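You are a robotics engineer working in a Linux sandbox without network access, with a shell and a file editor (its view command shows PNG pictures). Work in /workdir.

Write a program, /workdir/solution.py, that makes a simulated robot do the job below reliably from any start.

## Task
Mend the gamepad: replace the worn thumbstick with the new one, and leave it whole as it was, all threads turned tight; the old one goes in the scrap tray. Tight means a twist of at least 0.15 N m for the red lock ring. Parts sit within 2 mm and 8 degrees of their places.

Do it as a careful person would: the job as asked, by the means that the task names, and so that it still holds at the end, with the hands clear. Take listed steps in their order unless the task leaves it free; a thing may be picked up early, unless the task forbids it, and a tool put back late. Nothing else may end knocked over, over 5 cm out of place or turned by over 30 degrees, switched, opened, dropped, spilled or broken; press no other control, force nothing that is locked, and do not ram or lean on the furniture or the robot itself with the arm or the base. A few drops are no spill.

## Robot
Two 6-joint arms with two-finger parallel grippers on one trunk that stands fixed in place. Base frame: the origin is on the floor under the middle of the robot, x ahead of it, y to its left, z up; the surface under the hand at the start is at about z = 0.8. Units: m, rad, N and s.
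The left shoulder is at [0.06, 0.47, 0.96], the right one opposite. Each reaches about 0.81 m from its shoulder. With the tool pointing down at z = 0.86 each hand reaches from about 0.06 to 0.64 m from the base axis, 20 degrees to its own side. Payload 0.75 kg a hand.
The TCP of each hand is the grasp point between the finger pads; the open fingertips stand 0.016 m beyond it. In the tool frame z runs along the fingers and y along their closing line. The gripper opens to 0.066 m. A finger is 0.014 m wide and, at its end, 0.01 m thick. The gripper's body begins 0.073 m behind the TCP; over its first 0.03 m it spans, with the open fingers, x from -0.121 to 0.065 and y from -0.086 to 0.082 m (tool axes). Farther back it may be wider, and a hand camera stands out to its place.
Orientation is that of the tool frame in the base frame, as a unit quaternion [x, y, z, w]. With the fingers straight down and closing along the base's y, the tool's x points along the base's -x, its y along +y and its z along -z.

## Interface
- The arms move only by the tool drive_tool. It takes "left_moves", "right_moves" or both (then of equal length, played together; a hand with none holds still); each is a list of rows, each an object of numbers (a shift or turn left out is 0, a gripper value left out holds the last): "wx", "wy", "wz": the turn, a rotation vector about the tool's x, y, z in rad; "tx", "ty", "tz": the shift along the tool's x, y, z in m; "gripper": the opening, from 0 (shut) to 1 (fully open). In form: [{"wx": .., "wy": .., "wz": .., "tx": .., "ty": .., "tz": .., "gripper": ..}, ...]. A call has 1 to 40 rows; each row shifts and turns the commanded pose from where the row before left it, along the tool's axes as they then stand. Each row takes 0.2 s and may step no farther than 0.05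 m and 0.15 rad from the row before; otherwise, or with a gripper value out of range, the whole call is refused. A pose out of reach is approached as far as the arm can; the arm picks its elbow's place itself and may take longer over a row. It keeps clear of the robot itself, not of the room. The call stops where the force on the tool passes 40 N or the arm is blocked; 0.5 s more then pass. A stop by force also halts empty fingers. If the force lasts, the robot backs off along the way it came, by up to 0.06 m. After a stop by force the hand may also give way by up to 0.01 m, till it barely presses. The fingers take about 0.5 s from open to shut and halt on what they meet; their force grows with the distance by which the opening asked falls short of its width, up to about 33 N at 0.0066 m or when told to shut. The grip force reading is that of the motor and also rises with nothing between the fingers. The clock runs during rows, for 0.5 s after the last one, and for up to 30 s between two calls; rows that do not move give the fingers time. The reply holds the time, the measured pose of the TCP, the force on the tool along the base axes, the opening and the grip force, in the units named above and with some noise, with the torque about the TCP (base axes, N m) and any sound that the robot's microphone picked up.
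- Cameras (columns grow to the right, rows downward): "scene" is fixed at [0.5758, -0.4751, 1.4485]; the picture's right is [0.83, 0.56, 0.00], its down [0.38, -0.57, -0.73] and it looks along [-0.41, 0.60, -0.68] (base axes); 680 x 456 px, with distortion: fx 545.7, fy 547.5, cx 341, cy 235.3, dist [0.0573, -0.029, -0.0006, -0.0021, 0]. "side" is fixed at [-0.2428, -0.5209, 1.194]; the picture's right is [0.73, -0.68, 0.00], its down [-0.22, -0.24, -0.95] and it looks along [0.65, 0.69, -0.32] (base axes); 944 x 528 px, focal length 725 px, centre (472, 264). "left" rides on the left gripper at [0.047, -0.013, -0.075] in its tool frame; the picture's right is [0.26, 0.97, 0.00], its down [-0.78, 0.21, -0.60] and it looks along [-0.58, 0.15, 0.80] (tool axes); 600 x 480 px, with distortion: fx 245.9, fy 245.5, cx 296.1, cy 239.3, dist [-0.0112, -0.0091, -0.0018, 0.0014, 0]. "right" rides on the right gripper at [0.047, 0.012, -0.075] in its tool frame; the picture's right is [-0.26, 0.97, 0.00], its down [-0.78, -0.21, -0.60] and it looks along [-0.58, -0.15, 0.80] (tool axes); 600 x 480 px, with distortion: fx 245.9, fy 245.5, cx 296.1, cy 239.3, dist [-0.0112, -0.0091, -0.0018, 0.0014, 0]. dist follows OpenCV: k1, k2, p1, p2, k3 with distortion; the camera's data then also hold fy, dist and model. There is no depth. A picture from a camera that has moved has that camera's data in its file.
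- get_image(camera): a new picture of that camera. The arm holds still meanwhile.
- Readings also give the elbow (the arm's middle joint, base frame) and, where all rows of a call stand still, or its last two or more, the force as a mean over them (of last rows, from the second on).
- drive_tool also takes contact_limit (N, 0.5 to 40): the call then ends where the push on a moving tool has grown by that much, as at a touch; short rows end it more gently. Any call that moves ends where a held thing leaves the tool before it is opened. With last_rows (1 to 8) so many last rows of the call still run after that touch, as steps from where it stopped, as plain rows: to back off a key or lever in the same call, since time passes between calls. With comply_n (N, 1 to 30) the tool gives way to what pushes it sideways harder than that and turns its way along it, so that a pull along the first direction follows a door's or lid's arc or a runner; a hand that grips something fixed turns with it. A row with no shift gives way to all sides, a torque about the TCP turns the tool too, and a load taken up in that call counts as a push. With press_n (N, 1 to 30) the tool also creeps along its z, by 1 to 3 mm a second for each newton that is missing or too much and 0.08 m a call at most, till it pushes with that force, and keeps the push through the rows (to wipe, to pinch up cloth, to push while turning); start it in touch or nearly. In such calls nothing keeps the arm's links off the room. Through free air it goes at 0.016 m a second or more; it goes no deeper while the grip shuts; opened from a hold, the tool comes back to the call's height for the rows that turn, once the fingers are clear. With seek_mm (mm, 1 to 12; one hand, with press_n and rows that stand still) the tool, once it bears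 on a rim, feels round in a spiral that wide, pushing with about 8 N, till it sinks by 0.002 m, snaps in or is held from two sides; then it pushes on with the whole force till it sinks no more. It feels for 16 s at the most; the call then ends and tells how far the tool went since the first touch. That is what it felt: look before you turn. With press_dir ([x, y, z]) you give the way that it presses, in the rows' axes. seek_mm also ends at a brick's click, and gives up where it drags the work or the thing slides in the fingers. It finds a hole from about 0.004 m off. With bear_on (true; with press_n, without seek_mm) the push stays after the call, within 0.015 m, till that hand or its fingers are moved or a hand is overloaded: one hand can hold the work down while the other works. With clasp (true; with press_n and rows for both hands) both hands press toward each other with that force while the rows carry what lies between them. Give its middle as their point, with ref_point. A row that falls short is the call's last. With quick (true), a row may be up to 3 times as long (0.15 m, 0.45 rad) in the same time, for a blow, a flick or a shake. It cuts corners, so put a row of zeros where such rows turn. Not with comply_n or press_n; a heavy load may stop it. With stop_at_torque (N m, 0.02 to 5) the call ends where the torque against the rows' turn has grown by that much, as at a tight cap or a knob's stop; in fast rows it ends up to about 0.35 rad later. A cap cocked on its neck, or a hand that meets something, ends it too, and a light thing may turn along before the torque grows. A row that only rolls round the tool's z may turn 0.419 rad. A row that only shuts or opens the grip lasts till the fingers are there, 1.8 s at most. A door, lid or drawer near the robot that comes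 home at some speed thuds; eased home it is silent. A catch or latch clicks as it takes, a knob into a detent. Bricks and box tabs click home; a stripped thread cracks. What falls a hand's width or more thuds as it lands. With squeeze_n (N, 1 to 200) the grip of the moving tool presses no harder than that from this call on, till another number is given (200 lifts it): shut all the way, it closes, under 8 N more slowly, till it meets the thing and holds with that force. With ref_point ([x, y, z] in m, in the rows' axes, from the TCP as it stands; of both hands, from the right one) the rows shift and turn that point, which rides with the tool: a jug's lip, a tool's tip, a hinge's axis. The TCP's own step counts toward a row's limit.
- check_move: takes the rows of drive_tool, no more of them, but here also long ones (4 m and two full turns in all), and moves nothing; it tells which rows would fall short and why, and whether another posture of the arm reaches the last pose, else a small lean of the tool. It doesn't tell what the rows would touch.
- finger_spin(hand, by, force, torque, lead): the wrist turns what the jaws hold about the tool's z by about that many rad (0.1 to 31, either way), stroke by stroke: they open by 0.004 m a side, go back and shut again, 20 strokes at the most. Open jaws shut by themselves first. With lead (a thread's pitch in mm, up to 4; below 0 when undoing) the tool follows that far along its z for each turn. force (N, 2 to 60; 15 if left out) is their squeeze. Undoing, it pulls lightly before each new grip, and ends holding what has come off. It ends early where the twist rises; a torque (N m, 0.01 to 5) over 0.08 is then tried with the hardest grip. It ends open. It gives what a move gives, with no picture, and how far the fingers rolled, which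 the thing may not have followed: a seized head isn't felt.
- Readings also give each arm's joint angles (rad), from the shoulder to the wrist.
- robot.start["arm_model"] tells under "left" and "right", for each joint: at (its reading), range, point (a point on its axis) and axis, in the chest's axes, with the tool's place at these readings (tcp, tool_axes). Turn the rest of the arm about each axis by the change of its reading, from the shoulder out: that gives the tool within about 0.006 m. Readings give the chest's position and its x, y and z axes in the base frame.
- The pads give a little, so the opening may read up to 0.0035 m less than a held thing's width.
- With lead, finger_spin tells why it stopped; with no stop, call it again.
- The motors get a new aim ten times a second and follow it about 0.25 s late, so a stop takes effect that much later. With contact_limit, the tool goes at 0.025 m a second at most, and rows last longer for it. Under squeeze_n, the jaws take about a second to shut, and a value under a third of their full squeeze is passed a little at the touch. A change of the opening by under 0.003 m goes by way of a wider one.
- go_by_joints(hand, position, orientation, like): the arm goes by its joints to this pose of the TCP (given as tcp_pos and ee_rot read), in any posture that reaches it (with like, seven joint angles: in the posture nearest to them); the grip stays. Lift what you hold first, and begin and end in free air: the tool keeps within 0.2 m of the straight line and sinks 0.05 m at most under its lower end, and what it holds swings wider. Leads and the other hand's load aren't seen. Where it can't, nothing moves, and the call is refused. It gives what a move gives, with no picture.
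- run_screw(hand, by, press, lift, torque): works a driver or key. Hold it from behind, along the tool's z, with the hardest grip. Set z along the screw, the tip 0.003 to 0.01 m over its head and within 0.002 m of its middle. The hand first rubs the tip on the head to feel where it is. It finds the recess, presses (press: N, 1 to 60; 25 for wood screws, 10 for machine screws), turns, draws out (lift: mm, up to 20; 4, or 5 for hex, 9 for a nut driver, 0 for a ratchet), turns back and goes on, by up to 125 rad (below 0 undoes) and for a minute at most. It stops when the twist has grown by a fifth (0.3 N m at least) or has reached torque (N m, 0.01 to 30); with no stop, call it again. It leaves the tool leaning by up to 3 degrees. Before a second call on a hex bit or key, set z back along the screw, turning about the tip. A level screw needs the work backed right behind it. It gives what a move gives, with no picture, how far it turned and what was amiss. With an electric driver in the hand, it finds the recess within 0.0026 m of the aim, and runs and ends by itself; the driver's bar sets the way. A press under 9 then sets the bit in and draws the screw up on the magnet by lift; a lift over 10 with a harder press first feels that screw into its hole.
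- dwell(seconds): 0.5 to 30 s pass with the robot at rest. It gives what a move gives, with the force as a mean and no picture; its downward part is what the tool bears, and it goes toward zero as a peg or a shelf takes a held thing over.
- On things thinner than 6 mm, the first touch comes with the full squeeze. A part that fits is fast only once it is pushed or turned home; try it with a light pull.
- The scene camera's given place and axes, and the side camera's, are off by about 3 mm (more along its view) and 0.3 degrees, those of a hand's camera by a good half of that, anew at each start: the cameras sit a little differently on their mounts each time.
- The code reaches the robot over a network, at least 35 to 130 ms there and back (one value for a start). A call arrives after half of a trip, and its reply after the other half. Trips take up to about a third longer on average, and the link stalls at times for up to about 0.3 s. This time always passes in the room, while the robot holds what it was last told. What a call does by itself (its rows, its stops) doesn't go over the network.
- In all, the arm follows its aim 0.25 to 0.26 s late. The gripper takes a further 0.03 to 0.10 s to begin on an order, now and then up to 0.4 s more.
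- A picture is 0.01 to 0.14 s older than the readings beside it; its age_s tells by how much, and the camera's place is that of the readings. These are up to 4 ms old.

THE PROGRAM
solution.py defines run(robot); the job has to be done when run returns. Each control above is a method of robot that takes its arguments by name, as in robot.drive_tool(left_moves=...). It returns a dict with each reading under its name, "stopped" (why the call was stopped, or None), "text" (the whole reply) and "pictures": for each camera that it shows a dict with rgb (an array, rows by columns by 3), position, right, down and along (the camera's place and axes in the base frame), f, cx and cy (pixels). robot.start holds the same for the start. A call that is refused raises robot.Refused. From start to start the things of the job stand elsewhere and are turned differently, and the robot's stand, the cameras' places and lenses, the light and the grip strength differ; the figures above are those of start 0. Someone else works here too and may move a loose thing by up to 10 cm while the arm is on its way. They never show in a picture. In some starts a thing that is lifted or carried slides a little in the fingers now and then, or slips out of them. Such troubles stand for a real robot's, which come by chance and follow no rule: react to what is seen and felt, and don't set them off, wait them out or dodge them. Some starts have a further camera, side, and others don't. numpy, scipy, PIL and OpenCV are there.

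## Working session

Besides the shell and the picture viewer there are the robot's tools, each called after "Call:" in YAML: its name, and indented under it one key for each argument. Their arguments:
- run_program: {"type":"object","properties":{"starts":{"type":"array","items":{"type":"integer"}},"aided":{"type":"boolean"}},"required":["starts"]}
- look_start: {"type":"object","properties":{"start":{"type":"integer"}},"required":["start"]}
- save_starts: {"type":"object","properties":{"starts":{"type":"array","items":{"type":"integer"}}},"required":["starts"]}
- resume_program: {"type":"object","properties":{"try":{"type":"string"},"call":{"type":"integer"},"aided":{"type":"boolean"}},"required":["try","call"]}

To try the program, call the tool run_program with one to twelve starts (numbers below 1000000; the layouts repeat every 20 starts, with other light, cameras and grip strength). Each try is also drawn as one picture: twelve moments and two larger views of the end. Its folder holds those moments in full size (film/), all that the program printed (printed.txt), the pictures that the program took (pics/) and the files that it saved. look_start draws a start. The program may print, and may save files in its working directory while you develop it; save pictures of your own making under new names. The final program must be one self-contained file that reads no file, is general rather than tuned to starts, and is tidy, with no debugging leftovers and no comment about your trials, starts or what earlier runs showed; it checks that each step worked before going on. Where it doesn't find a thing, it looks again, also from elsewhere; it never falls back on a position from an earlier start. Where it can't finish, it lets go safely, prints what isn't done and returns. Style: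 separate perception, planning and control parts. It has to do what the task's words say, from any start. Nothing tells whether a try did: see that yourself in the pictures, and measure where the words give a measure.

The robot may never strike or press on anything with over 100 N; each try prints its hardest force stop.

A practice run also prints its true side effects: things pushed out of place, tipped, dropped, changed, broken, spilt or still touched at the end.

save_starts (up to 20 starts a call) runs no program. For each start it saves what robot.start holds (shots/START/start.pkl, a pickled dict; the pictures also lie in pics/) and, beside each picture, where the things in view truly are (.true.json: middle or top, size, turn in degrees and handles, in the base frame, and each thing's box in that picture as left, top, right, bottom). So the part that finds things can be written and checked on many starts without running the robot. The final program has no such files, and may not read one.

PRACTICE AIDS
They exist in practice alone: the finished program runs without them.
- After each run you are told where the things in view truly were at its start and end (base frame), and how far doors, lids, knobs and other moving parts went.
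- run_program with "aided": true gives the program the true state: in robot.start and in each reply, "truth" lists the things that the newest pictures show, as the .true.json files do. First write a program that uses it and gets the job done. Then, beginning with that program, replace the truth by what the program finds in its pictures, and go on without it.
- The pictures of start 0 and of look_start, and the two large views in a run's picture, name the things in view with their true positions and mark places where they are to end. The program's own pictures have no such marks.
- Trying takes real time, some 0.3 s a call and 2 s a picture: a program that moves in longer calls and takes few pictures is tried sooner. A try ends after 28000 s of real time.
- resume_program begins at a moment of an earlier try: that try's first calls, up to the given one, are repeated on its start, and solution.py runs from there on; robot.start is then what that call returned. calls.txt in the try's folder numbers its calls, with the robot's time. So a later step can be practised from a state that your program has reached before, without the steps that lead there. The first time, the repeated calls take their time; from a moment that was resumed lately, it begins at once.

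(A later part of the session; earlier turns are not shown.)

```bash
cd /workdir; cat src/e_control.py
```

```text
# ======================================================================================
# Control
# ======================================================================================

JOINT_STIFFNESS = 1e3 * np.array([43, 265, 227, 10.4, 37, 10.4])    # N mm / rad
LEADS = 1e-3 * np.array([[-3, -28.5, -15.5, -2.5, -1.5, -2.5], [3, -1.5, 1.5, 2.5, 6.5, 2.5]])   # of the aim over a joint moving either way
FINE_JOINTS = np.array([1, 1, 0.04, 0.3, 1, 0])      # their shares in small moves; the elbow is too jerky
ROLL = np.eye(6)[5]
SQUEEZE = 30.0
BLADES = {side: finger_solids(side) for side in (1, -1)}
OTHER_HAND = shut_hand_solids()


def as_rows(poses):
    """Rows for drive_tool that lead through the poses, each short enough to be accepted."""
    rows = []
    for here, there in zip(poses, poses[1:]):
        step = untwist(inv(here) @ there)
        count = int(max(norm(step[:3]) / 48, norm(step[3:]) / 0.147)) + 1
        for k in range(count):
            part = untwist(inv(twist(step * k / count)) @ twist(step * (k + 1) / count))
            rows.append(dict(zip(("tx", "ty", "tz", "wx", "wy", "wz"), map(float, part * np.repeat([1e-3, 1], 3)))))
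    return rows


def camera_pose(picture):
    return from_axes(picture["position"], [picture["right"], picture["down"], picture["along"]])


class Arm:
    """Moves one arm in the world frame, making up for its soft and sticky joints."""

    def __init__(self, rig, side):
        start = rig.robot.start
        self.rig, self.side, self.linkage = rig, side, Linkage(start, side)
        self.outward = 1 if side == "left" else -1          # the arm's own side, along y
        self.read(start)
        self.command, self.in_step = self.q, False          # the joints' aim, and whether it is known exactly
        self.leads = LEADS.copy()
        self.thing, self.held = None, np.eye(4)             # what the hand carries, and its pose in the hand
        self.gains = 1.0                                    # its camera's white balance
        self.mount = self.fit_mount(start["pictures"][side])

    # ---- readings and pictures

    def read(self, reply):
        pose = frame(1e3 * np.array(reply[self.side + "_tcp_pos"]), Rotation.from_quat(reply[self.side + "_ee_rot"]).as_matrix())
        self.q = self.linkage.read_joints(pose, np.array(reply[self.side + "_joint angles"])[JOINTS])
        self.opening = 1e3 * reply[self.side + "_opening"]
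        self.torque = -pose[:3, Z] @ reply[self.side + "_torque"]     # of the wrist's motor, in N m

    @property
    def pose(self):
        return self.linkage.pose(self.q)

    @property
    def wrist(self):
        return self.linkage.sense * self.q[5]

    def wrist_at(self, pose):
        return self.linkage.sense * self.linkage.solve(pose)[..., 5]

    @property
    def slipped(self):
        """Whether the fingers have shut past the thing that they should hold."""
        return self.thing is not None and self.opening < self.thing.width - 6

    def fingers(self):
        return [(solids, frame((0, side * self.opening / 2, 0))) for side, solids in BLADES.items()]

    def fit_mount(self, picture):
        """The camera's true place on the hand, found from the outlines of the fingers."""
        given = inv(self.linkage.read_pose(self.q)) @ camera_pose(picture)
        blades = [solid.shifted(pose[:3, 3]) for solids, pose in self.fingers() for solid in solids]
        found = fit([View(picture, given)], blades, np.eye(4), (2, 2, 2, 0.003, 0.003, 0.003), pivot=given, reach=12)
        return inv(found.pose) @ given

    def photograph(self):
        picture = self.rig.robot.get_image(camera=self.side)["pictures"][self.side]
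        view = View(picture, self.pose @ self.mount, self.gains)
        other = self.rig.other(self)
        view.add_fingers([(solids, inv(self.mount) @ pose) for solids, pose in self.fingers()]
                         + [(OTHER_HAND, inv(view.pose) @ other.pose)] * (other.opening < 5))
        trace("view", view, self)
        return view

    # ---- motion

    def play(self, rows, **options):
        try:
            reply = self.rig.robot.drive_tool(**{self.side + "_moves": rows}, **options)
        except self.rig.robot.Refused as reason:
            raise Trouble(f"a move was refused: {reason}")
        self.rig.take_in(reply)
        reason = reply["stopped"] or next((line for line in reply["text"].splitlines() if "out of reach" in line), None)
        if reason:
            self.command, self.in_step = self.rolled(1e3 * self.torque / JOINT_STIFFNESS[5]), False
            trace("move", self, 0, reason, self.q)
            raise Stopped(reason)

    def get_in_step(self):
        """Sets the aim outright to where the arm is; rows only shift it."""
        command = self.q + self.leads.mean(0)
        pose = self.linkage.read_pose(command)
        with suppress(self.rig.robot.Refused):
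            self.rig.take_in(self.rig.robot.go_by_joints(
                hand=self.side, position=(pose[:3, 3] / 1e3).tolist(), like=np.insert(command, 2, 0).tolist(),
                orientation=Rotation.from_matrix(pose[:3, :3]).as_quat().tolist()))
            trace("note", "in step", self.side, 1e3 * (command - self.command), 1e3 * (command - self.q))
            self.command, self.in_step = command, True

    def follow(self, path, force=None, **options):
        """Leads the joints along a path, running ahead of them by what their friction takes.

        In free air the aim comes to rest at the end. With a force (N, upward) it keeps pushing.
        """
        path = np.array(path)
        if force:
            path += np.linspace(0, 1, len(path) + 1)[1:, None] ** 2 * force * self.linkage.jacobian(path[-1])[2] / JOINT_STIFFNESS
        middle, half = self.leads.mean(0), np.ptp(self.leads, axis=0) / 2
        commands, way = [self.command], np.zeros(6)
        for q, step in zip(path, np.diff(path, axis=0, prepend=[self.q])):
            way = np.clip(way + step / 2e-3, -1, 1)
            commands.append(q + middle + half * way)
        if force is None:
            commands += [commands[-1], path[-1] + middle]
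        rows = as_rows(self.linkage.read_pose(np.array(commands)))
        for first in range(0, len(rows), 40):
            self.play(rows[first:first + 40], **options)
            trace("move", self, force, "", path[-1])
        self.command = commands[-1]
        if force is None:
            self.leads += 0.4 * np.clip(path[-1] - self.q, -4e-3, 4e-3) * np.array([way < -0.6, way > 0.6])
            self.leads = np.clip(np.sort(self.leads, 0), LEADS - 0.015, LEADS + 0.015)

    def line(self, pose, force=None, pace=12.0):
        """Moves straight to a pose, by pace mm a row."""
        here = self.pose
        step = untwist(inv(here) @ pose)
        count = int(max(norm(step[:3]) / pace, norm(step[3:]) / 0.12)) + 1
        path = self.linkage.solve(np.array([here @ twist(step * (k + 1) / count) for k in range(count)]))
        self.follow(np.unwrap(np.vstack([self.q, path]), axis=0)[1:], force)

    @property
    def tip(self):
        """The point that is aimed with: the foot of what the hand carries, or else its fingertips."""
        return self.held[:3, 3] if self.thing else FINGERTIP

    def miss(self, pose):
        """The way from the tip to where a pose of the tool puts it."""
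        return place(pose, self.tip) - place(self.pose, self.tip)

    def slopes(self):
        """How the tip moves with each joint."""
        links = self.linkage.true_links(self.q)
        return np.cross(self.linkage.axes(links), place(links[6], self.tip) - links[:6, :3, 3])

    @property
    def arc(self):
        """The tip's way for each millimetre of rise by the shoulder alone. One joint's way is surer than a plumb line."""
        return self.slopes()[1] / self.slopes()[1, Z]

    def aside(self, pose):
        """The miss that is left once the shoulder has made up the height."""
        return self.miss(pose) - self.arc * self.miss(pose)[Z]

    def nudge(self, shift, spin=0.0, force=None):
        """Shifts the tip by a few millimetres, at the cost of a slight tilt, and turns the wrist."""
        slopes = self.slopes()
        shares, step = slopes * FINE_JOINTS[:, None], spin * self.linkage.sense * ROLL
        step = step + shares @ np.linalg.solve(slopes.T @ shares + 300 * np.eye(3), shift - step @ slopes)
        self.follow([self.q + step], force)

    def settle(self, pose, within=0.6, pace=12.0):
        """Moves straight to a pose in free air and corrects until the tool is there; height counts less."""
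        for _ in range(7):
            miss, (*tilt, spin) = self.miss(pose), untwist(inv(self.pose) @ pose)[3:]
            if abs(miss[Z]) < within + 0.6:
                miss = self.aside(pose)
            if norm(miss) > 4.5 or norm(tilt) > 0.035 or abs(spin) > 0.1:
                self.line(pose, pace=pace)
            elif norm(miss) > within or abs(spin) > within / 30:
                self.nudge(miss, spin)
            else:
                break

    def steer(self, pose, way=-1, by_shoulder=False):
        """Feels its way down (or up, with way 1) to a pose in short steps; tells whether it got there."""
        stalls, patience = 0, 6 + abs(self.miss(pose)[Z]) / 4
        while way * self.miss(pose)[Z] > 0.8 and stalls < 4 and patience > 0:
            miss = self.miss(pose)
            step = np.clip(miss, -2.5, 2.5)
            self.nudge(self.arc * step[Z] if by_shoulder else step, force=way * stalls)
            stalls = stalls + 1 if way * (miss[Z] - self.miss(pose)[Z]) < 0.6 else 0
            patience -= stalls > 0
        arrived = way * self.miss(pose)[Z] <= 0.8
        self.relax()
        return arrived

    def relax(self):
        """Takes the aim back to where the arm is, so that it neither pushes nor creeps."""
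        self.follow([self.q], force=0)

    def press(self, pose, force):
        """Comes down on something at a pose and raises the push step by step; ends early at a sound."""
        self.settle(raised(pose, 5), 0.8)
        heard = self.rig.heard
        self.steer(raised(pose, -1))
        for push in np.r_[np.arange(4, force, 4), force, force]:
            if self.rig.heard == heard:
                self.line(raised(pose, -self.miss(pose)[Z]), force=-push)

    def rolled(self, angle):
        """The joints with the wrist turned on; a positive angle is clockwise, seen from the wrist."""
        return self.q + angle * self.linkage.sense * ROLL

    def roll(self, angle, force=None, **options):
        self.follow(self.rolled(np.linspace(0, angle, int(abs(angle) / 0.14) + 2)[1:, None]), force, **options)

    def rolls_freely(self, angle, force):
        """Turns the wrist, but stops where the twist rises; tells whether it went all the way."""
        try:
            self.roll(angle, force, stop_at_torque=0.12)
        except Stopped as reason:
            if "torque" in str(reason):
                return False
            raise
        return True

    def wring(self, wanted):
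        """Turns on in small steps until the torque is over the wanted one twice running; tells whether it came to that."""
        for aim in self.wrist + 0.018 * np.arange(1, 31):
            before = self.torque
            self.follow([self.rolled(aim - self.wrist)], force=-2)
            trace("note", "twist", self.torque, (aim - self.wrist) * JOINT_STIFFNESS[5] / 1e3)
            if min(before, self.torque) > wanted:
                return True
        return False

    def set_opening(self, width):
        if width == 0 or abs(min(width, FULL_OPENING) - self.opening) > 1.5:
            self.play([{"gripper": float(np.clip(width / FULL_OPENING, 0, 1))}, {"tz": 0.0}], squeeze_n=SQUEEZE)
            trace("move", self, 0, "", self.q)

    def grip(self, thing):
        self.set_opening(0)
        if abs(self.opening - thing.width + 1) > 4:
            raise Trouble(f"the fingers shut to {self.opening:.0f} mm on the {thing.name}, not to {thing.width:.0f}")
        self.thing, self.held = thing, inv(self.pose) @ thing.pose

    def release(self, spare=SPARE):
        self.relax()
        if self.thing:
            self.thing.pose, self.thing = self.pose @ self.held, None
        self.set_opening(self.opening + spare)

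    # ---- clearance and travel

    def gaps(self, q, opening, load=np.zeros((0, 3)), alone=False):
        """How near postures come to things on the table or, unless alone, to the other arm, and to the table itself.

        The farther a point of the hand is from the fingertips, the more room it is allowed.
        """
        hand, other = hand_points(opening), self.rig.other(self)
        points = self.linkage.surface(q, np.vstack([load, hand]))
        allowance = np.full(points.shape[-2], 10.0)
        allowance[:len(load) + len(hand)] = np.r_[np.zeros(len(load)), np.clip((FINGERTIP[2] - hand[:, 2]) / 6, 0, 10)]
        apart = self.rig.room.distance(points)
        if not alone:
            taken = cKDTree(other.linkage.surface(other.q, hand_points(other.opening)))
            apart = np.minimum(apart, taken.query(points, distance_upper_bound=45)[0] - 4)
        return (apart - allowance).min(-1), (points[..., 2] - allowance).min(-1)

    def clearance(self, q, alone=False):
        """The room left on a way with the load; the table counts as if low things stood all over it."""
        load = place(self.held, self.thing.points) if self.thing else np.zeros((0, 3))
        gap, height = self.gaps(q, self.opening, load, alone)
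        return min(gap.min(), height.min() - 30)

    def effort(self, poses, least_bend=LEAST_BEND):
        """Costs of poses for their lean and the arm's posture; infinite where they can't be reached from above."""
        costs, upright = np.full(poses.shape[:-2], np.inf), lean_of(poses) < 80 * DEG
        poses = poses[upright]
        strain = np.maximum(self.linkage.strain(poses, least_bend), self.linkage.strain(raised(poses, 45)))
        costs[upright] = strain + 0.6 * lean_of(poses) ** 2
        return costs

    def detour(self, poses, start):
        """Costs of poses for how far the joints have to turn from another."""
        return 0.05 * abs(self.linkage.solve(poses) - self.linkage.solve(start)).max(-1)

    def tightness(self, poses, opening, least, alone):
        """Costs of poses for a lack of room; infinite where there is less than the least."""
        gap, height = self.gaps(self.linkage.solve(poses), opening, alone=alone)
        return np.where((gap > least) & (height > 0), np.maximum(0, least + 10 - gap) / 8, np.inf)

    def rating(self, poses, opening, least, least_bend=LEAST_BEND, ceiling=np.inf):
        """Costs of poses for an arm that works alone; those over a ceiling are not worked out in full."""
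        costs = self.effort(poses, least_bend)
        open_ = np.flatnonzero(costs < ceiling)
        for first in range(0, len(open_), 200):
            costs[open_[first:first + 200]] += self.tightness(poses[open_[first:first + 200]], opening, least, alone=True)
        return costs

    def cheapest(self, poses, costs, start, opening, least, least_bend=LEAST_BEND, alone=False):
        """The cost and the number of the best pose that is within reach and clear."""
        costs = costs + self.effort(poses, least_bend)
        order, best = np.argsort(costs), (np.inf, None)
        for chunk in np.array_split(order, len(order) // 60 + 1):
            if costs[chunk[0]] >= best[0]:
                break
            totals = costs[chunk] + self.detour(poses[chunk], start) + self.tightness(poses[chunk], opening, least, alone)
            best = min(best, (totals.min(), chunk[totals.argmin()]), key=lambda item: item[0])
        return best

    def choose(self, poses, costs, opening, least=0.0):
        number = self.cheapest(poses, costs, self.pose, opening, least)[1]
        if number is None:
            raise Awkward(f"the {self.side} arm has no clear way to the place")
        return number

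    def above(self, pose, least=30):
        """The lowest pose straight over a given one from which the arm can travel."""
        for height in np.arange(least, least + 61, 6.0):
            if self.clearance(self.linkage.solve(raised(pose, height))) > 14:
                break
        return raised(pose, height)

    def rise(self):
        """Goes straight up into free air."""
        goal = self.above(self.pose, 0)
        for _ in range(3):
            if self.miss(goal)[Z] > 5:
                self.line(goal)

    def travel(self, pose):
        """Goes to a pose through free air by the joints, in an arc as high as it needs to be."""
        if self.clearance(self.q, alone=True) < 0:
            self.rise()
        if not self.in_step:
            self.get_in_step()
        goal, routes = self.linkage.solve(pose), []
        count = int(max(abs(goal - self.q).max() / 0.125, norm(pose[:3, 3] - self.pose[:3, 3]) / (20 if self.thing else 35))) + 2
        share = np.linspace(0, 1, count + 1)[1:, None]
        wanted = min(20, self.clearance(self.q), self.clearance(goal)) - 3
        for arc in (0, 0.03, 0.06, 0.1, 0.2, 0.35, 0.5):
            even = share if arc == 0 else (1 - np.cos(np.pi * share)) / 2
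            path = self.q + even * (goal - self.q) - arc * np.sin(np.pi * share) * np.eye(6)[1]
            routes.append((self.clearance(path), path))
            if routes[-1][0] >= wanted:
                break
        self.follow(max(routes, key=lambda route: route[0])[1])

    @property
    def resting(self):
        return self.linkage.base @ frame(self.linkage.root[:3, 3] * (1, 0.85, 1) + (180, 0, 90)) @ DOWN

    @property
    def parked(self):
        return norm(self.miss(self.resting)) < 60

    def park(self):
        if not self.parked:
            self.travel(self.resting)


class Rig:
    """Both arms, the room they work in, and what the microphone has picked up."""

    def __init__(self, robot):
        self.robot, self.room, self.heard = robot, Room(), ""
        self.left, self.right = self.arms = Arm(self, "left"), Arm(self, "right")

    def other(self, arm):
        return self.right if arm is self.left else self.left

    def holder(self, thing):
        return next((arm for arm in self.arms if arm.thing is thing), None)

    def take_in(self, reply):
        for arm in self.arms:
            arm.read(reply)
        self.heard += str(reply.get("heard") or "")

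    @property
    def latched(self):
        """Whether the last sound of a catch was that of it snapping home."""
        return self.heard.rfind("snap") > self.heard.rfind("pop")
```

```bash
cd /workdir; cat src/f_bench.py src/h_job.py
```

```text
# ======================================================================================
# Keeping track of the table
# ======================================================================================

TABLE_HEIGHT = 800.0
# From where each hand surveys the table: a point, the camera's bearing and elevation, the distance.
STATIONS = {
    "left": [((0, 80, 0), 90, 70, 230), ((0, 40, 0), 180, 70, 270), ((30, 40, 0), 0, 75, 270), ((10, -30, 0), -90, 70, 190)],
    "right": [((0, -40, 0), -120, 60, 190), ((0, -150, 0), 180, 70, 270), ((0, -170, 0), -90, 75, 240), ((0, -130, 0), 0, 75, 270)]}


class Bench:
    """What is known of the things on the table, and the looking that keeps it true."""

    def __init__(self, rig):
        self.rig = rig
        self.cover, self.ring, self.worn, self.new = make_parts()
        self.pad, self.tray, self.block, self.card = make_furniture(self.cover)
        self.fixture = fixture_solids(), np.eye(4)
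        self.mounted, self.loose = [self.worn, self.ring, self.cover], [self.card, self.tray, self.block, self.new]

    def bodies(self, without=None):
        known = [self.pad] + [thing for thing in self.loose if not thing.lost]
        return [self.fixture] + [thing.body for thing in known if thing is not without]

    def furnish(self, without=None):
        """Brings the room up to date. The gamepad goes in a little low, since fingers work right over it."""
        bodies = [thing.body for thing in self.loose if not (thing.lost or thing is without or self.rig.holder(thing))]
        self.rig.room.furnish([self.fixture, (self.pad.solids, raised(self.pad.pose, -4)), *bodies])

    def mount(self, part):
        """From now on a part counts as a piece of the gamepad."""
        self.loose.remove(part)
        self.mounted.append(part)
        self.assemble()

    def unmount(self, part):
        if part in self.mounted:
            self.mounted.remove(part)
            self.loose.append(part)
            part.pose, part.lost = self.pad.pose @ part.seat, False
            self.assemble()

    def assemble(self):
        self.pad.solids = shell_solids() + inner_solids() + [solid for part in self.mounted for solid in part.seated_solids()]

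    def offset(self, part):
        """A part's distance from the axis of its seat, its height over the seat and its tilt."""
        local = inv(self.pad.pose @ part.seat) @ part.pose
        shift = place(local, part.middle) - part.middle
        return norm(shift[:2]), shift[2], slant(local)

    def is_at_seat(self, part):
        aside, height, tilt = self.offset(part)
        return aside < 5 and height < 10 and tilt < 15 * DEG

    def rests_at_seat(self, part):
        return part.seat is not None and not part.lost and not self.rig.holder(part) and self.is_at_seat(part)

    # ---- the first look round

    def first_pictures(self):
        """The pictures of the start and, if those won't do, new ones with the arms out of the way."""
        pictures = self.rig.robot.start["pictures"]
        names = [name for name in ("scene", "side", "left", "right") if name in pictures]
        yield from (pictures[name] for name in names)
        for arm in self.rig.arms:
            arm.park()
        yield from (self.rig.robot.get_image(camera=name)["pictures"][name] for name in names)

    def locate_pad(self):
        """Finds the gamepad and lays the world frame under it; returns the view that showed it."""
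        pad = self.pad
        for picture in self.first_pictures():
            view = View(picture, camera_pose(picture))
            pose = next(search([view], pad, np.array([400, 60, TABLE_HEIGHT]), pad.cue.stances, pad.cue.span))[1]
            found = fit([view], pad.solids, pose, (10, 10, 3, 0.01, 0.01, 0.2))
            if found.quality > 0.5:
                base = inv(frame(found.pose[:3, 3]) @ turn(Z, heading(found.pose)))
                for arm in self.rig.arms:
                    arm.linkage.base = base
                view.pose, pad.lost = base @ view.pose, False
                return view
        raise Trouble("the gamepad was not found")

    def calibrate(self, arm):
        """Looks at the gamepad from the arm's stations to learn where the arm truly is; returns the views."""
        pad, shots, sightings = self.pad, [], []
        for station in STATIONS[arm.side]:
            view, pose = self.look(arm, *station), np.eye(4)
            if len(sightings) < 2:
                pose = next(search([view], pad, np.zeros(3), turn(Z, np.array([-0.12, 0, 0.12])), (48, 48, 0)))[1]
            found = settle_fit([view], pad.solids, pose, (15, 15, 15, 0.1, 0.1, 0.1), reach=10)
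            shots.append((view, arm.q))
            if found.quality > CLEAR_FIT:
                sightings.append((arm.q, inv(found.pose) @ arm.pose))
                arm.linkage.calibrate(sightings)
                trace("note", arm.side, "pad", found.quality, untwist(found.pose) * np.repeat([1, 1e3], 3))
        if len(sightings) < 2:
            raise Trouble(f"the {arm.side} hand did not see the gamepad")
        for view, q in shots:
            view.pose = arm.linkage.pose(q) @ arm.mount
            view.balance()
        arm.gains = np.median([view.gains * np.ones(3) for view, q in shots], 0)
        return [view for view, q in shots]

    def discover_all(self, views):
        """Looks for each loose thing in the views; one that another hid gets a second chance."""
        for thing in 2 * self.loose:
            if thing.lost:
                self.discover(views, thing, np.zeros(3), 330)
        return not any(thing.lost for thing in self.loose)

    def look_round(self):
        first = self.locate_pad()
        first.balance()
        views = [first] + self.calibrate(self.rig.right) + self.calibrate(self.rig.left)
        self.assemble()
        if not self.discover_all(views):
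            views += self.tour()
            self.discover_all(views)
        for thing in (self.tray, self.new):
            if thing.lost:
                raise Trouble(f"the {thing.name} was not found")
        room = self.rig.room
        room.chart(bare_table(views, room.floor), self.bodies(), room.TALL if self.card.lost else room.SHORT)
        self.furnish()

    # ---- keeping track

    def approach(self, arm, point, bearing, elevation, distance):
        """Brings a hand's camera to where it sees a point from about the given direction."""
        self.rig.other(arm).park()
        if not arm.thing:
            arm.set_opening(FULL_OPENING)
        extra = np.repeat([0, 30, 60, 100], len(tool_poses(point)))
        poses = np.tile(tool_poses(point), (4, 1, 1)) @ frame(-(distance + extra)[:, None] * UP)
        toward = place(poses, arm.mount[:3, 3]) - point
        wish = place(turn(Z, bearing * DEG) @ turn(Y, -elevation * DEG), (1, 0, 0))
        off = np.arccos(np.clip(toward @ wish / norm(toward, axis=1), -1, 1))
        arm.travel(poses[arm.choose(poses, 2 * off + extra / 60, arm.opening, 10)])

    def look(self, arm, *station):
        self.approach(arm, *station)
        return arm.photograph()

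    def tour(self):
        """Views of the whole table from other places than the first ones."""
        return [self.look(arm, point, bearing + 45, elevation, distance - 40)
                for arm in self.rig.arms for point, bearing, elevation, distance in STATIONS[arm.side]]

    def nearest(self, point):
        """The arm whose shoulder is nearest to a point."""
        return min(self.rig.arms, key=lambda arm: norm(place(arm.linkage.base, arm.linkage.root[:3, 3]) - point))

    def discover(self, views, thing, centre, reach, guesses=()):
        pose = find(views, thing, centre, reach, self.bodies(thing), guesses)
        if pose is not None:
            reversed_ = thing is self.cover and pose[:3, X] @ thing.pose[:3, X] < 0
            thing.pose, thing.lost = pose @ turn(Z, np.pi * reversed_), False
        return pose is not None

    def seek(self, thing):
        """Looks for a lost thing about its last place, then all over the table."""
        centre = thing.pose[:3, 3] * (1, 1, 0)
        over_seat = thing.seat is not None and self.offset(thing)[0] < 15
        guesses = [thing.pose] + ([raised(self.pad.pose @ thing.seat, 2)] if over_seat else [])
        views = [self.look(self.nearest(centre), centre, bearing, 65, 140) for bearing in (90, 180, -90)]
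        if not (self.discover(views, thing, centre, 140, guesses) or self.discover(views + self.tour(), thing, np.zeros(3), 330)):
            raise Trouble(f"the {thing.name} was not found")
        self.furnish()

    def sight(self, arm, *things):
        """Takes a picture and finds in it anew what the hand holds and the given things."""
        if arm.slipped:
            raise Trouble(f"the {arm.thing.name} has slipped out of the fingers")
        view = arm.photograph()
        if arm.thing:
            arm.thing.pose = arm.pose @ arm.held
            pose = refit(view, arm.thing, (3, 1, 3, 0.03, 0.12, 0.06), arm.pose @ frame(FINGERTIP), self.bodies(arm.thing))
            if pose is not None:
                arm.thing.pose, arm.held = pose, inv(arm.pose) @ pose
        for thing in things:
            spread = (3, 3, 2, 0.02, 0.02, 0.06) if thing in (self.pad, self.tray) else (3, 3, 2, 0.04, 0.04, 0.15)
            pose = refit(view, thing, spread, frame(place(thing.pose, thing.middle)), self.bodies(thing))
            if pose is None:
                thing.lost = True
                raise Trouble(f"the {thing.name} is not seen where it was")
            riders = [part for part in self.loose if thing is self.pad and self.rests_at_seat(part)]
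            for part in riders:
                part.pose = pose @ inv(thing.pose) @ part.pose
            thing.pose = pose
        return view

    def tray_is_filled(self):
        """Looks into the scrap tray, if need be from a second side."""
        centre = self.tray.pose[:3, 3]
        arm = self.nearest(centre)
        for bearing in (180, 90):
            self.approach(arm, centre, bearing, 80, 130)
            area = dull_area(self.sight(arm, self.tray), self.tray)
            trace("note", "tray area", area)
            if area > 120:
                return True
        return False
# ======================================================================================
# The job
# ======================================================================================

STICK_DESCENT = Descent((12.4,), 0.5, 3.5, 9.0)           # the board enters the well
RING_DESCENT = Descent((18.4, 4.5), 0.6, 1.0, 4.0)        # the ring passes the stick's cap, then the well's wall
COVER_DESCENT = Descent((16.0, 8.5), 0.7, 0.0, 5.0)       # the cover passes the stick's cap, then the ring
INTO_TRAY = Descent((9.0,), 2.5, -3.0, 8.0)
TRIES = 9


class Job:
    """The steps of the repair card. Each goes on from whatever state an earlier try of it has left."""

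    def __init__(self, robot):
        self.rig = Rig(robot)
        self.bench = bench = Bench(self.rig)
        self.hands = Skills(bench)
        self.pad, self.cover, self.ring, self.worn, self.new = bench.pad, bench.cover, bench.ring, bench.worn, bench.new

    def lay_aside(self, part):
        if self.rig.holder(part) or part.pose[Z, 3] > 8 or slant(part.pose) > 8 * DEG:
            self.hands.set_aside(part)

    def remove_cover(self):
        self.bench.unmount(self.cover)
        if self.bench.rests_at_seat(self.cover):
            self.hands.pull_off(self.cover, HANDLES, *self.hands.table_places(self.cover), 20)
        self.lay_aside(self.cover)

    def remove_ring(self):
        self.bench.unmount(self.ring)
        if self.bench.rests_at_seat(self.ring):
            self.hands.unscrew()
        self.lay_aside(self.ring)

    def scrap_worn_stick(self):
        worn, tray = self.worn, self.bench.tray
        places, costs = tray_places(worn)
        in_tray = raised(tray.pose @ places, INTO_TRAY.arrived)
        self.bench.unmount(worn)
        if self.bench.rests_at_seat(worn):
            self.hands.pull_off(worn, WAIST + HANDLES[:1], in_tray, costs, 22)
        if not worn.lost:
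            try:
                arm = self.hands.fetch(worn, in_tray, costs)
                self.hands.put(arm, tray, places, costs, INTO_TRAY)
            except Awkward:
                self.hands.set_aside(worn)
                raise
            self.hands.let_go(arm, 45)
            worn.lost = True
        if not self.bench.tray_is_filled():
            self.bench.seek(worn)
            raise Trouble("the worn thumbstick is not in the tray")
        self.bench.loose.remove(worn)

    def plug_in_new_stick(self):
        """Which way the plug lies can't be seen from above: a stick that won't go in is given a quarter turn."""
        if not self.bench.rests_at_seat(self.new):
            self.hands.set_in(self.new, lambda held: circle(4), STICK_DESCENT)
        for number in range(4):
            if number:
                self.hands.quarter_turn(self.new)
            if self.hands.push_home(self.new, STICK_HEIGHT * UP, 16) < 2.5:
                return self.bench.mount(self.new)
        self.hands.set_aside(self.new)
        raise Trouble("the new thumbstick does not go into its socket")

    def screw_ring_tight(self):
        if not self.bench.rests_at_seat(self.ring):
            self.hands.wound = 0.0
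            self.hands.set_in(self.ring, lambda held: ACROSS - heading(inv(held)), RING_DESCENT)
        if not self.hands.screw_on():
            self.hands.unscrew()
            raise Trouble("the lock ring did not run down its thread")
        self.bench.mount(self.ring)

    def press_cover_on(self):
        if not self.bench.rests_at_seat(self.cover):
            self.rig.heard = ""
            self.hands.set_in(self.cover, lambda held: np.zeros(1), COVER_DESCENT)
        for force in (16, 24):
            seated = self.hands.push_home(self.cover, np.array([0, 2, COVER_HEIGHT]), force) < 1.5
            if seated and self.rig.latched:
                return self.bench.mount(self.cover)
        if not seated:
            self.hands.set_aside(self.cover)
        raise Trouble("the cover did not click home")

    # ---- the whole

    def free_hands(self):
        """After trouble: opens the hands, unless they carry something through the air, and lifts them."""
        for arm in self.rig.arms:
            thing = arm.thing
            if arm.parked and not thing:
                continue
            arm.relax()
            if thing:
                thing.pose, thing.lost = arm.pose @ arm.held, arm.slipped
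            if not thing or thing.lost or self.bench.is_at_seat(thing):
                arm.release(RING_SPARE)
            arm.rise()

    def find_lost(self):
        for thing in (self.pad, self.bench.tray, self.cover, self.ring, self.new):
            if thing.lost and thing not in self.bench.mounted:
                self.bench.seek(thing)

    def attempt(self, step):
        """Tries a step until it has worked; tells whether it has."""
        for number in range(TRIES):
            try:
                if number:
                    self.free_hands()
                if step != self.bench.look_round:
                    self.find_lost()
                step()
                return True
            except Trouble as trouble:
                print(f"{title(step)}: {trouble}")
                trace("note", "TROUBLE", trouble)
        return False

    def leave(self):
        """Lays down whatever the hands still carry and takes them out of the way."""
        for arm in self.rig.arms:
            with suppress(Trouble):
                if arm.thing:
                    self.hands.set_aside(arm.thing)
            with suppress(Trouble):
                if arm.thing:
                    arm.steer(raised(arm.pose, -200))
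                    arm.release()
                arm.rise()
                arm.park()

    def run(self):
        steps = [self.bench.look_round, self.remove_cover, self.remove_ring, self.scrap_worn_stick,
                 self.plug_in_new_stick, self.screw_ring_tight, self.press_cover_on]
        while steps:
            trace("stage", steps[0].__name__)
            if not self.attempt(steps[0]):
                with suppress(Trouble):
                    self.free_hands()
                break
            steps.pop(0)
        trace("stage", "end")
        self.leave()
        print("Not done: " + ", ".join(map(title, steps)) + "." if steps else "The gamepad is mended.")


def title(step):
    return step.__name__.replace("_", " ")


def run(robot):
    job = Job(robot)
    trace("job", job)
    job.run()
```

```bash
cd /workdir; cat src/g_skills.py; cat dev/build.py dev/surv.py
```

```text
# ======================================================================================
# Skills: what the hands can do, guided by their cameras
# ======================================================================================

# How a thing is brought down: the heights over its place at which it enters something narrow, how
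# closely it is lined up there, the height it is steered to, and the one under which it has arrived.
Descent = namedtuple("Descent", "gates within aim arrived")
ONTO_TABLE = Descent((7.0,), 2.0, -7.0, 7.0)
HOVER = 2.7
DITHER = np.vstack([np.zeros((2, 3)), place(turn(Z, 2 * circle(5)), (0.9, 0, 0))])
ACROSS = np.array([np.pi, -np.pi]) / 2        # the spins with which the fingers close along a thing's x
STICK_LEANS = (0, 15, 30, 45, 55, 75, 90, 105, 120)
CAP_GRIPS = leaning_grips(circle(4), STICK_LEANS[:5], 36.0, 8.0, 0.0)
BODY_GRIPS = leaning_grips(circle(4), STICK_LEANS, 17.0, 0.0, 0.0, lift=3.7)        # these stay over the well's rim
ROUGH_GRIPS = joined(BODY_GRIPS, leaning_grips(circle(4), STICK_LEANS, 14.5, 0.0, 0.2),
                     leaning_grips(circle(4), STICK_LEANS, 12.0, -2.0, 0.4), leaning_grips(circle(8), STICK_LEANS, 36.5, 3.0, 1.0))
SEATED_COVER_GRIPS = upright_grips(ACROSS, 4.5)
COVER_GRIPS = joined(SEATED_COVER_GRIPS, leaning_grips(ACROSS, (20, 38), 7.5, 3.0, 2.0))
RING_GRIPS = joined(upright_grips(circle(12), 3.0), leaning_grips(circle(12), (20, 38), 5.8, 2.5, 2.0))
STROKE = 96 * DEG         # as far as the fingers can go round the ring without meeting the trackball's retainer
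RING_SPARE = 8.0
THREAD_TURNS = 2.1
TIGHT = 0.25              # N m, with a margin over what is asked


class Skills:
    def __init__(self, bench):
        self.bench, self.rig, self.pad, self.ring = bench, bench.rig, bench.pad, bench.ring
        self.wound, self.resisting = THREAD_TURNS, False      # the ring's turns on its thread, and whether it ran up
        self.blocked = []                                     # poses of the hand that the fingers could not get to

    @property
    def worker(self):
        """The arm that does what needs an upright hand over the thumbstick's well."""
        return self.bench.nearest(place(self.pad.pose, (*WELL, 0)))

    def grips(self, thing, to_seat=False):
        """The ways to hold a thing: for setting it in, or else just for taking it from where it is."""
        seated = self.bench.rests_at_seat(thing) and not to_seat
        if thing is self.ring:
            return RING_GRIPS
        if thing is self.bench.cover:
            return SEATED_COVER_GRIPS if seated else COVER_GRIPS
        return CAP_GRIPS if seated else BODY_GRIPS if to_seat else ROUGH_GRIPS

    # ---- picking up

    def plan(self, thing, places, costs, surcharges, to_seat=False):
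        """The arm and the number of the grip that best suit both where a thing is and the places it may go to.

        surcharges holds for each arm a further cost of its grips. Only to move a thing aside may the fingers brush others.
        """
        grips, opening, offers = self.grips(thing, to_seat), thing.width + SPARE, []
        takes, least_bend = thing.pose @ grips.poses, FIRM_BEND if to_seat else LEAST_BEND
        self.bench.furnish(thing)
        for arm, surcharge in surcharges.items():
            own = arm.rating(takes, opening, -2 if self.bench.rests_at_seat(thing) else 0)
            if not to_seat:
                own = np.minimum(own, 6 + arm.rating(takes, opening, -4))
            own += grips.costs + surcharge + 5 * repeats(takes, self.blocked)
            for number in np.argsort(own)[:min(10, np.isfinite(own).sum())]:
                puts = places @ grips.poses[number]
                cost, best = arm.cheapest(puts, costs + own[number], takes[number], opening, -2, least_bend, alone=True)
                offers.append((cost + arm.detour(takes[number], arm.pose), arm, number, best))
        self.bench.furnish()
        cost, arm, number, best = min(offers, key=lambda offer: offer[0], default=(np.inf, None, None, None))
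        if np.isinf(cost):
            raise Awkward(f"no hand can take the {thing.name} to its place")
        trace("note", "plan", thing.name, arm.side, cost, takes[number], places[best] @ grips.poses[number])
        return arm, number

    def take_hold(self, arm, thing, pose, spare=SPARE):
        """Brings the open fingers down to a pose about a thing, looking twice on the way, and shuts them."""
        watched, grip = self.pad if self.bench.rests_at_seat(thing) else thing, inv(thing.pose) @ pose
        arm.set_opening(FULL_OPENING if watched is thing else thing.width + spare)
        arm.travel(arm.above(pose, 35))
        self.bench.sight(arm, watched)
        arm.settle(raised(thing.pose @ grip, 22), 1.5)
        self.bench.sight(arm, watched)
        pose = thing.pose @ grip
        arm.set_opening(thing.width + spare)
        arm.settle(raised(pose, 12), 1.0)
        if not arm.steer(pose) and arm.miss(pose)[Z] < -2:
            self.blocked.append(pose)
            arm.rise()
            raise Awkward(f"something is in the way of the fingers at the {thing.name}")
        self.close_on(arm, thing, pose)

    @staticmethod
    def close_on(arm, thing, pose):
        """Shuts the fingers at a pose; the thing gives way along their closing line."""
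        arm.settle(pose, 0.8, 2)
        arm.grip(thing)
        arm.held[Y, 3] -= place(arm.held, thing.middle)[Y]
        trace("truth", thing.name)

    def fetch(self, thing, places, costs, to_seat=False):
        """The arm that holds a thing, after picking it up if need be."""
        arm = self.rig.holder(thing)
        if arm is None:
            arm, number = self.plan(thing, places, costs, dict.fromkeys(self.rig.arms, 0.0), to_seat)
            self.rig.other(arm).park()
            self.take_hold(arm, thing, thing.pose @ self.grips(thing, to_seat).poses[number])
            self.bench.furnish()
            arm.line(raised(arm.pose, 20), pace=3)
            arm.rise()
        return arm

    def draw_out(self, arm, clear):
        """Lifts the held part off its seat, and on until it is so high; tells whether it left the gamepad behind."""
        part, start, pad_at_rest = arm.thing, arm.pose, self.pad.pose

        def measure():
            self.bench.sight(arm, self.pad)
            trace("note", "drawn", self.bench.offset(part)[1], "pad lifted", (self.pad.pose - pad_at_rest)[Z, 3])
            return self.bench.offset(part)[1], (self.pad.pose - pad_at_rest)[Z, 3] > 2.5

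        def over_seat(level):
            return frame(place(self.pad.pose @ part.seat, level * UP), part.pose[:3, :3]) @ inv(arm.held)

        part.pose = arm.pose @ arm.held
        loosened = raised(start, np.clip(7.5 - self.bench.offset(part)[1], 2, 7))
        for pull in (1, 10):
            arm.line(loosened, force=pull, pace=2)
            height, pad_lifted = measure()
            if height > 5.5 or pad_lifted:
                break
        for _ in range(4):
            if 5 < height < clear - 2 and not pad_lifted:
                arm.settle(over_seat(height), 0.6, 2)
                arm.steer(over_seat(clear), way=1)
                height, pad_lifted = measure()
        if height < clear - 2 or pad_lifted:
            arm.line(start, force=0, pace=2)
            self.pad.pose = pad_at_rest
            return False
        self.bench.furnish()
        return True

    def help_for(self, puller, part, stances):
        """For each grip on a part, the costs of the stances in which the other hand could hold the gamepad down."""
        helper, takes, poses = self.rig.other(puller), part.pose @ self.grips(part).poses, self.pad.pose @ stances
        costs = helper.effort(raised(poses, -15)) / 2
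        within = np.isfinite(costs)
        table = np.full((len(takes), len(poses)), np.inf)
        if within.any():
            costs[within] += helper.tightness(poses[within], 0, -4, alone=True)
            for row, take in zip(table, takes):
                if np.isfinite(puller.effort(take)):
                    row[within] = costs[within] + crowding(take, part.width + SPARE, poses[within])
        return table

    def hold_down(self, arm, stance):
        """Leans on the gamepad's shell with the shut fingers."""
        trace("note", "hold", arm.side, stance)
        arm.set_opening(FULL_OPENING)
        arm.travel(arm.above(self.pad.pose @ stance))
        self.bench.sight(arm, self.pad)
        arm.set_opening(0)
        arm.press(self.pad.pose @ stance, 12)

    def pull_off(self, part, hold_points, places, costs, clear):
        """One hand holds the gamepad down while the other pulls a part out of it."""
        self.bench.furnish()
        stances = holding_stances(hold_points)
        helps = {arm: self.help_for(arm, part, stances) for arm in self.rig.arms}
        puller, number = self.plan(part, places, costs, {arm: table.min(1) for arm, table in helps.items()})
        helper = self.rig.other(puller)
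        puller.park()
        self.hold_down(helper, stances[helps[puller][number].argmin()])
        try:
            self.take_hold(puller, part, part.pose @ self.grips(part).poses[number])
            if not self.draw_out(puller, clear):
                puller.release()
                raise Trouble(f"the {part.name} did not come free")
        finally:
            helper.line(raised(backed(helper.pose, 12), 8), pace=4)
            helper.line(raised(backed(helper.pose, 50), 10))
            helper.park()
        puller.rise()

    # ---- putting down

    def line_up(self, arm, goal, gate, within, watched):
        """Hovers over a gate, looking and correcting until the held thing would pass it."""
        for _ in range(5):
            arm.settle(frame(HOVER * arm.arc) @ goal(gate), within, pace=6)
            self.bench.sight(arm, *watched)
            trace("note", "aside", arm.aside(goal(gate)), arm.miss(goal(gate))[Z])
            if norm(arm.aside(goal(gate))) < 1.2 * within:
                break
        trace("truth", arm.thing.name)

    def put(self, arm, base, places, costs, descent):
        """Brings the held thing down at the best of some places, given on a base or else on the table."""
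        watched, shift, height = [base] if base else [], np.zeros(3), np.inf

        def goal(level):
            return frame(shift + level * UP) @ (base.pose if base else np.eye(4)) @ places @ inv(arm.held)

        self.bench.sight(arm)
        self.bench.furnish()
        places = places[arm.choose(goal(descent.arrived if base else 1.0), costs, arm.opening + SPARE, -2)]
        arm.travel(arm.above(goal(0), descent.gates[0] + 13))
        self.bench.sight(arm, *watched)
        for shift in DITHER:
            for gate, below in zip(descent.gates, [gate + HOVER for gate in descent.gates[1:]] + [descent.aim]):
                if gate < height + 3:
                    self.line_up(arm, goal, gate, descent.within, watched)
                    if not arm.steer(frame(-2 * arm.arc) @ goal(gate), by_shoulder=True):
                        break
                if not arm.steer(goal(below)):
                    break
            self.bench.sight(arm, *watched)
            height = -arm.miss(goal(0))[Z]
            trace("note", "put", arm.thing.name, "height", height, arm.miss(goal(0)))
            trace("truth", arm.thing.name)
            if height < descent.arrived:
                return
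        raise Awkward(f"the {arm.thing.name} stuck {height:.0f} mm over its place")

    @staticmethod
    def let_go(arm, lift=22):
        arm.release()
        arm.line(raised(arm.pose, lift), pace=6)

    def table_places(self, thing):
        """Free places on the table, with costs that tell how well the thing could get from there to its seat."""
        self.bench.furnish(thing)
        places, costs = self.rig.room.free_places(thing)
        opening = thing.width + SPARE
        seats, onward = raised(self.pad.pose @ thing.seat, 7) @ turn(Z, circle(4)), np.full(len(places), 12.0)
        for arm, (grip, cost) in product(self.rig.arms, zip(*self.grips(thing, to_seat=True))):
            at_seat = cost + arm.rating(seats @ grip, opening, -2, FIRM_BEND).min()
            open_ = onward > at_seat + 0.2
            onward[open_] = np.minimum(onward[open_], at_seat + arm.rating(places[open_] @ grip, opening, 2, ceiling=onward[open_] - at_seat))
        toppling = (slant(places) < 0.1) * (len(thing.rests) > 1)
        return places, costs + onward / 2 + toppling

    def set_aside(self, thing):
        """Lays a thing on a free part of the table."""
        places, costs = self.table_places(thing)
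        arm = self.fetch(thing, places, costs)
        self.put(arm, None, places, costs, ONTO_TABLE)
        self.let_go(arm)
        self.bench.sight(arm, thing)
        self.bench.furnish()
        trace("truth", thing.name)
        arm.rise()

    def set_in(self, part, spins, descent):
        """Brings a part down on its seat, turned by one of spins(held), and lets go of it there."""
        try:
            seats = raised(self.pad.pose @ part.seat @ turn(Z, spins(np.eye(4))), descent.arrived)
            arm = self.fetch(part, seats, 0.0, to_seat=True)
            self.put(arm, self.pad, part.seat @ turn(Z, spins(arm.held)), 0.0, descent)
        except Awkward:
            for arm in self.rig.arms:
                arm.rise()
            self.set_aside(part)
            raise
        self.let_go(arm, 28)
        self.inspect(arm, part)
        arm.rise()
        if not self.bench.rests_at_seat(part):
            raise Trouble(f"the {part.name} did not stay on its seat")

    def inspect(self, arm, part):
        self.bench.sight(arm, self.pad, part)
        trace("note", "offset", *self.bench.offset(part))
        trace("truth", part.name)

    def push_home(self, part, point, force):
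        """Presses on a point of a part with the shut fingers; returns the part's height over its seat."""
        arm = self.worker
        self.rig.other(arm).park()
        stances = turn(Z, heading(self.pad.pose) + ACROSS) @ DOWN @ frame(-FINGERTIP)
        stance = stances[arm.choose(frame(place(part.pose, point) + 25 * UP) @ stances, 0.0, 0)]
        arm.set_opening(FULL_OPENING)
        arm.travel(arm.above(frame(place(part.pose, point)) @ stance, 20))
        self.inspect(arm, part)
        arm.set_opening(0)
        arm.press(frame(place(part.pose, point)) @ stance, force)
        part.pose = raised(part.pose, place(arm.pose, FINGERTIP)[Z] - place(part.pose, point)[Z])
        trace("note", "pressed", *self.bench.offset(part))
        arm.line(raised(arm.pose, 20))
        arm.set_opening(FULL_OPENING)
        self.inspect(arm, part)
        arm.rise()
        return self.bench.offset(part)[1]

    # ---- turning

    def turning_grip(self, part, spins, tip_height, angle):
        """Of some upright grips over a part's seat, the one from which the wrist has most room to turn by an angle."""
        poses = self.pad.pose @ part.seat @ upright_grips(spins, tip_height).poses
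        return poses[abs(self.worker.wrist_at(poses) + angle / 2).argmin()]

    def quarter_turn(self, stick):
        """Turns a stick that stands in the well by its cap, till its next side faces the way that this one should."""
        arm = self.worker
        angle = np.pi / 2 + wrapped(heading(inv(self.pad.pose) @ stick.pose), np.pi / 2)
        self.rig.other(arm).park()
        self.take_hold(arm, stick, self.turning_grip(stick, circle(4), self.bench.offset(stick)[1] + 30, angle))
        arm.roll(angle)
        self.let_go(arm, 25)
        self.inspect(arm, stick)
        arm.rise()

    def grip_ring(self, angle):
        """Takes hold of the seated ring where a stroke by an angle begins."""
        def start():
            return self.turning_grip(self.ring, ACROSS + angle / 2, 3.5, angle)

        arm = self.worker
        if norm((start() - arm.pose)[:3, 3]) > 8:
            self.rig.other(arm).park()
            self.take_hold(arm, self.ring, start(), RING_SPARE)
        else:
            arm.roll(arm.wrist_at(start()) - arm.wrist)
            self.inspect(arm, self.ring)
            self.close_on(arm, self.ring, start())
        return arm

    def unscrew(self):
        """Undoes the ring until it must be free, then tries after each stroke whether it lifts off."""
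        self.wound, self.resisting = np.clip(self.wound, 0, THREAD_TURNS), False
        while self.wound > -1.5:
            arm = self.grip_ring(-STROKE)
            self.wound -= STROKE / TURN
            free = self.wound < -0.35
            arm.roll(-STROKE, force=2.0 * free)
            if free and self.draw_out(arm, 23):
                return arm.rise()
            arm.release(RING_SPARE)
        raise Trouble("the lock ring does not come off")

    def screw_on(self):
        """Turns the ring clockwise until it resists, then tries its twist with a fresh grip.

        Tells whether it is tight and home: a ring that resists before it has had its turns is cocked.
        """
        arm, tight = self.worker, False
        while not tight and self.wound < THREAD_TURNS + 2.2:
            start = self.grip_ring(STROKE).wrist
            if self.resisting:
                tight = self.resisting = arm.wring(TIGHT)
            else:
                self.resisting = not arm.rolls_freely(STROKE, -3.0)
            self.wound += (arm.wrist - start) / TURN
            trace("note", "wound", self.wound)
            trace("truth", self.ring.name)
            arm.release(RING_SPARE)
        arm.line(raised(arm.pose, 20), pace=6)
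        self.inspect(arm, self.ring)
        arm.rise()
        return tight and self.wound > THREAD_TURNS - 0.3 and self.bench.offset(self.ring)[1] < 1.5
import glob,re,sys,os
def source():
    return '\n\n'.join(open(f).read().strip()+'\n' for f in sorted(glob.glob('/workdir/src/[a-h]_*.py')))
def final():
    return ''.join(l for l in source().splitlines(True) if not re.match(r'\s*trace\(',l))
if __name__=='__main__':
    mode=sys.argv[1] if len(sys.argv)>1 else 'dev'
    open('/workdir/dev/prog.py','w').write(source()+'\n\ndef trace(*a,**k): pass\n')
    if mode=='final': open('/workdir/solution.py','w').write(final())
    if mode=='dev': open('/workdir/solution.py','w').write(source()+'\n\n'+open('/workdir/dev/hooks.py').read().replace('#OPTIONS',' ; '.join(sys.argv[2:])))
    if mode=='exp': open('/workdir/solution.py','w').write(source()+'\n\n'+open(sys.argv[2]).read()+'\n\n'+open('/workdir/dev/hooks.py').read().replace('#OPTIONS',' ; '.join(sys.argv[3:])))
import sys,os,re; sys.path.insert(0,'/workdir/dev')
from dv import *
def make(run):
    out=f'/workdir/dev/surv/{run}.pkl'
    if os.path.exists(out): return
    src=open(f'/workdir/dev/src{run[:3]}.py').read()
    src=re.sub(r"(self.calibrate\(self.rig.left\).*\n)",r"\1        globals().update(SV=views); raise EndOfLog()\n",src)
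    g=replay(run,src=src); J=g['_J']
    V=[dict(rgb=cv2.imencode('.png',v.rgb)[1],pose=v.pose,gains=v.gains,focal=v.focal,centre=v.centre,size=v.size,valid=np.packbits(v.valid),clear=np.packbits(v.clear),
            fingers=[(len(s)==1,p) for s,p in v.fingers]) for v in g['SV']]
    T={t['name']:t for t in g['_L'].start['truth']}
    pickle.dump(dict(views=V,truth=T),open(out,'wb'))
def get(run):
    S=pickle.load(open(f'/workdir/dev/surv/{run}.pkl','rb')); V=[]
    for d in S['views']:
        v=View.__new__(View); v.__dict__.update(d); v.rgb=cv2.imdecode(d['rgb'],1); sh=v.rgb.shape[:2]
        v.valid,v.clear=(np.unpackbits(d[k])[:sh[0]*sh[1]].reshape(sh) for k in('valid','clear')); v.develop(d['gains'])
        v.fingers=[(BLADES[k],p) for k,(o,p) in zip((1,-1),d['fingers'])]; V.append(v)
    T=S['truth']; c=np.r_[T['black oval cover']['centre'][:2],.8]
    return V,{k:((np.array(t['centre'])-c)*1e3,t['yaw']+90,t['tilt']) for k,t in T.items()}
RUNS=sorted(os.path.basename(os.path.dirname(f)) for p in('036','037','040') for f in glob.glob(f'/workdir/runs/{p}*/log.pkl'))
if __name__=='__main__':
    for r in RUNS[int(sys.argv[1])::2]: make(r)
```

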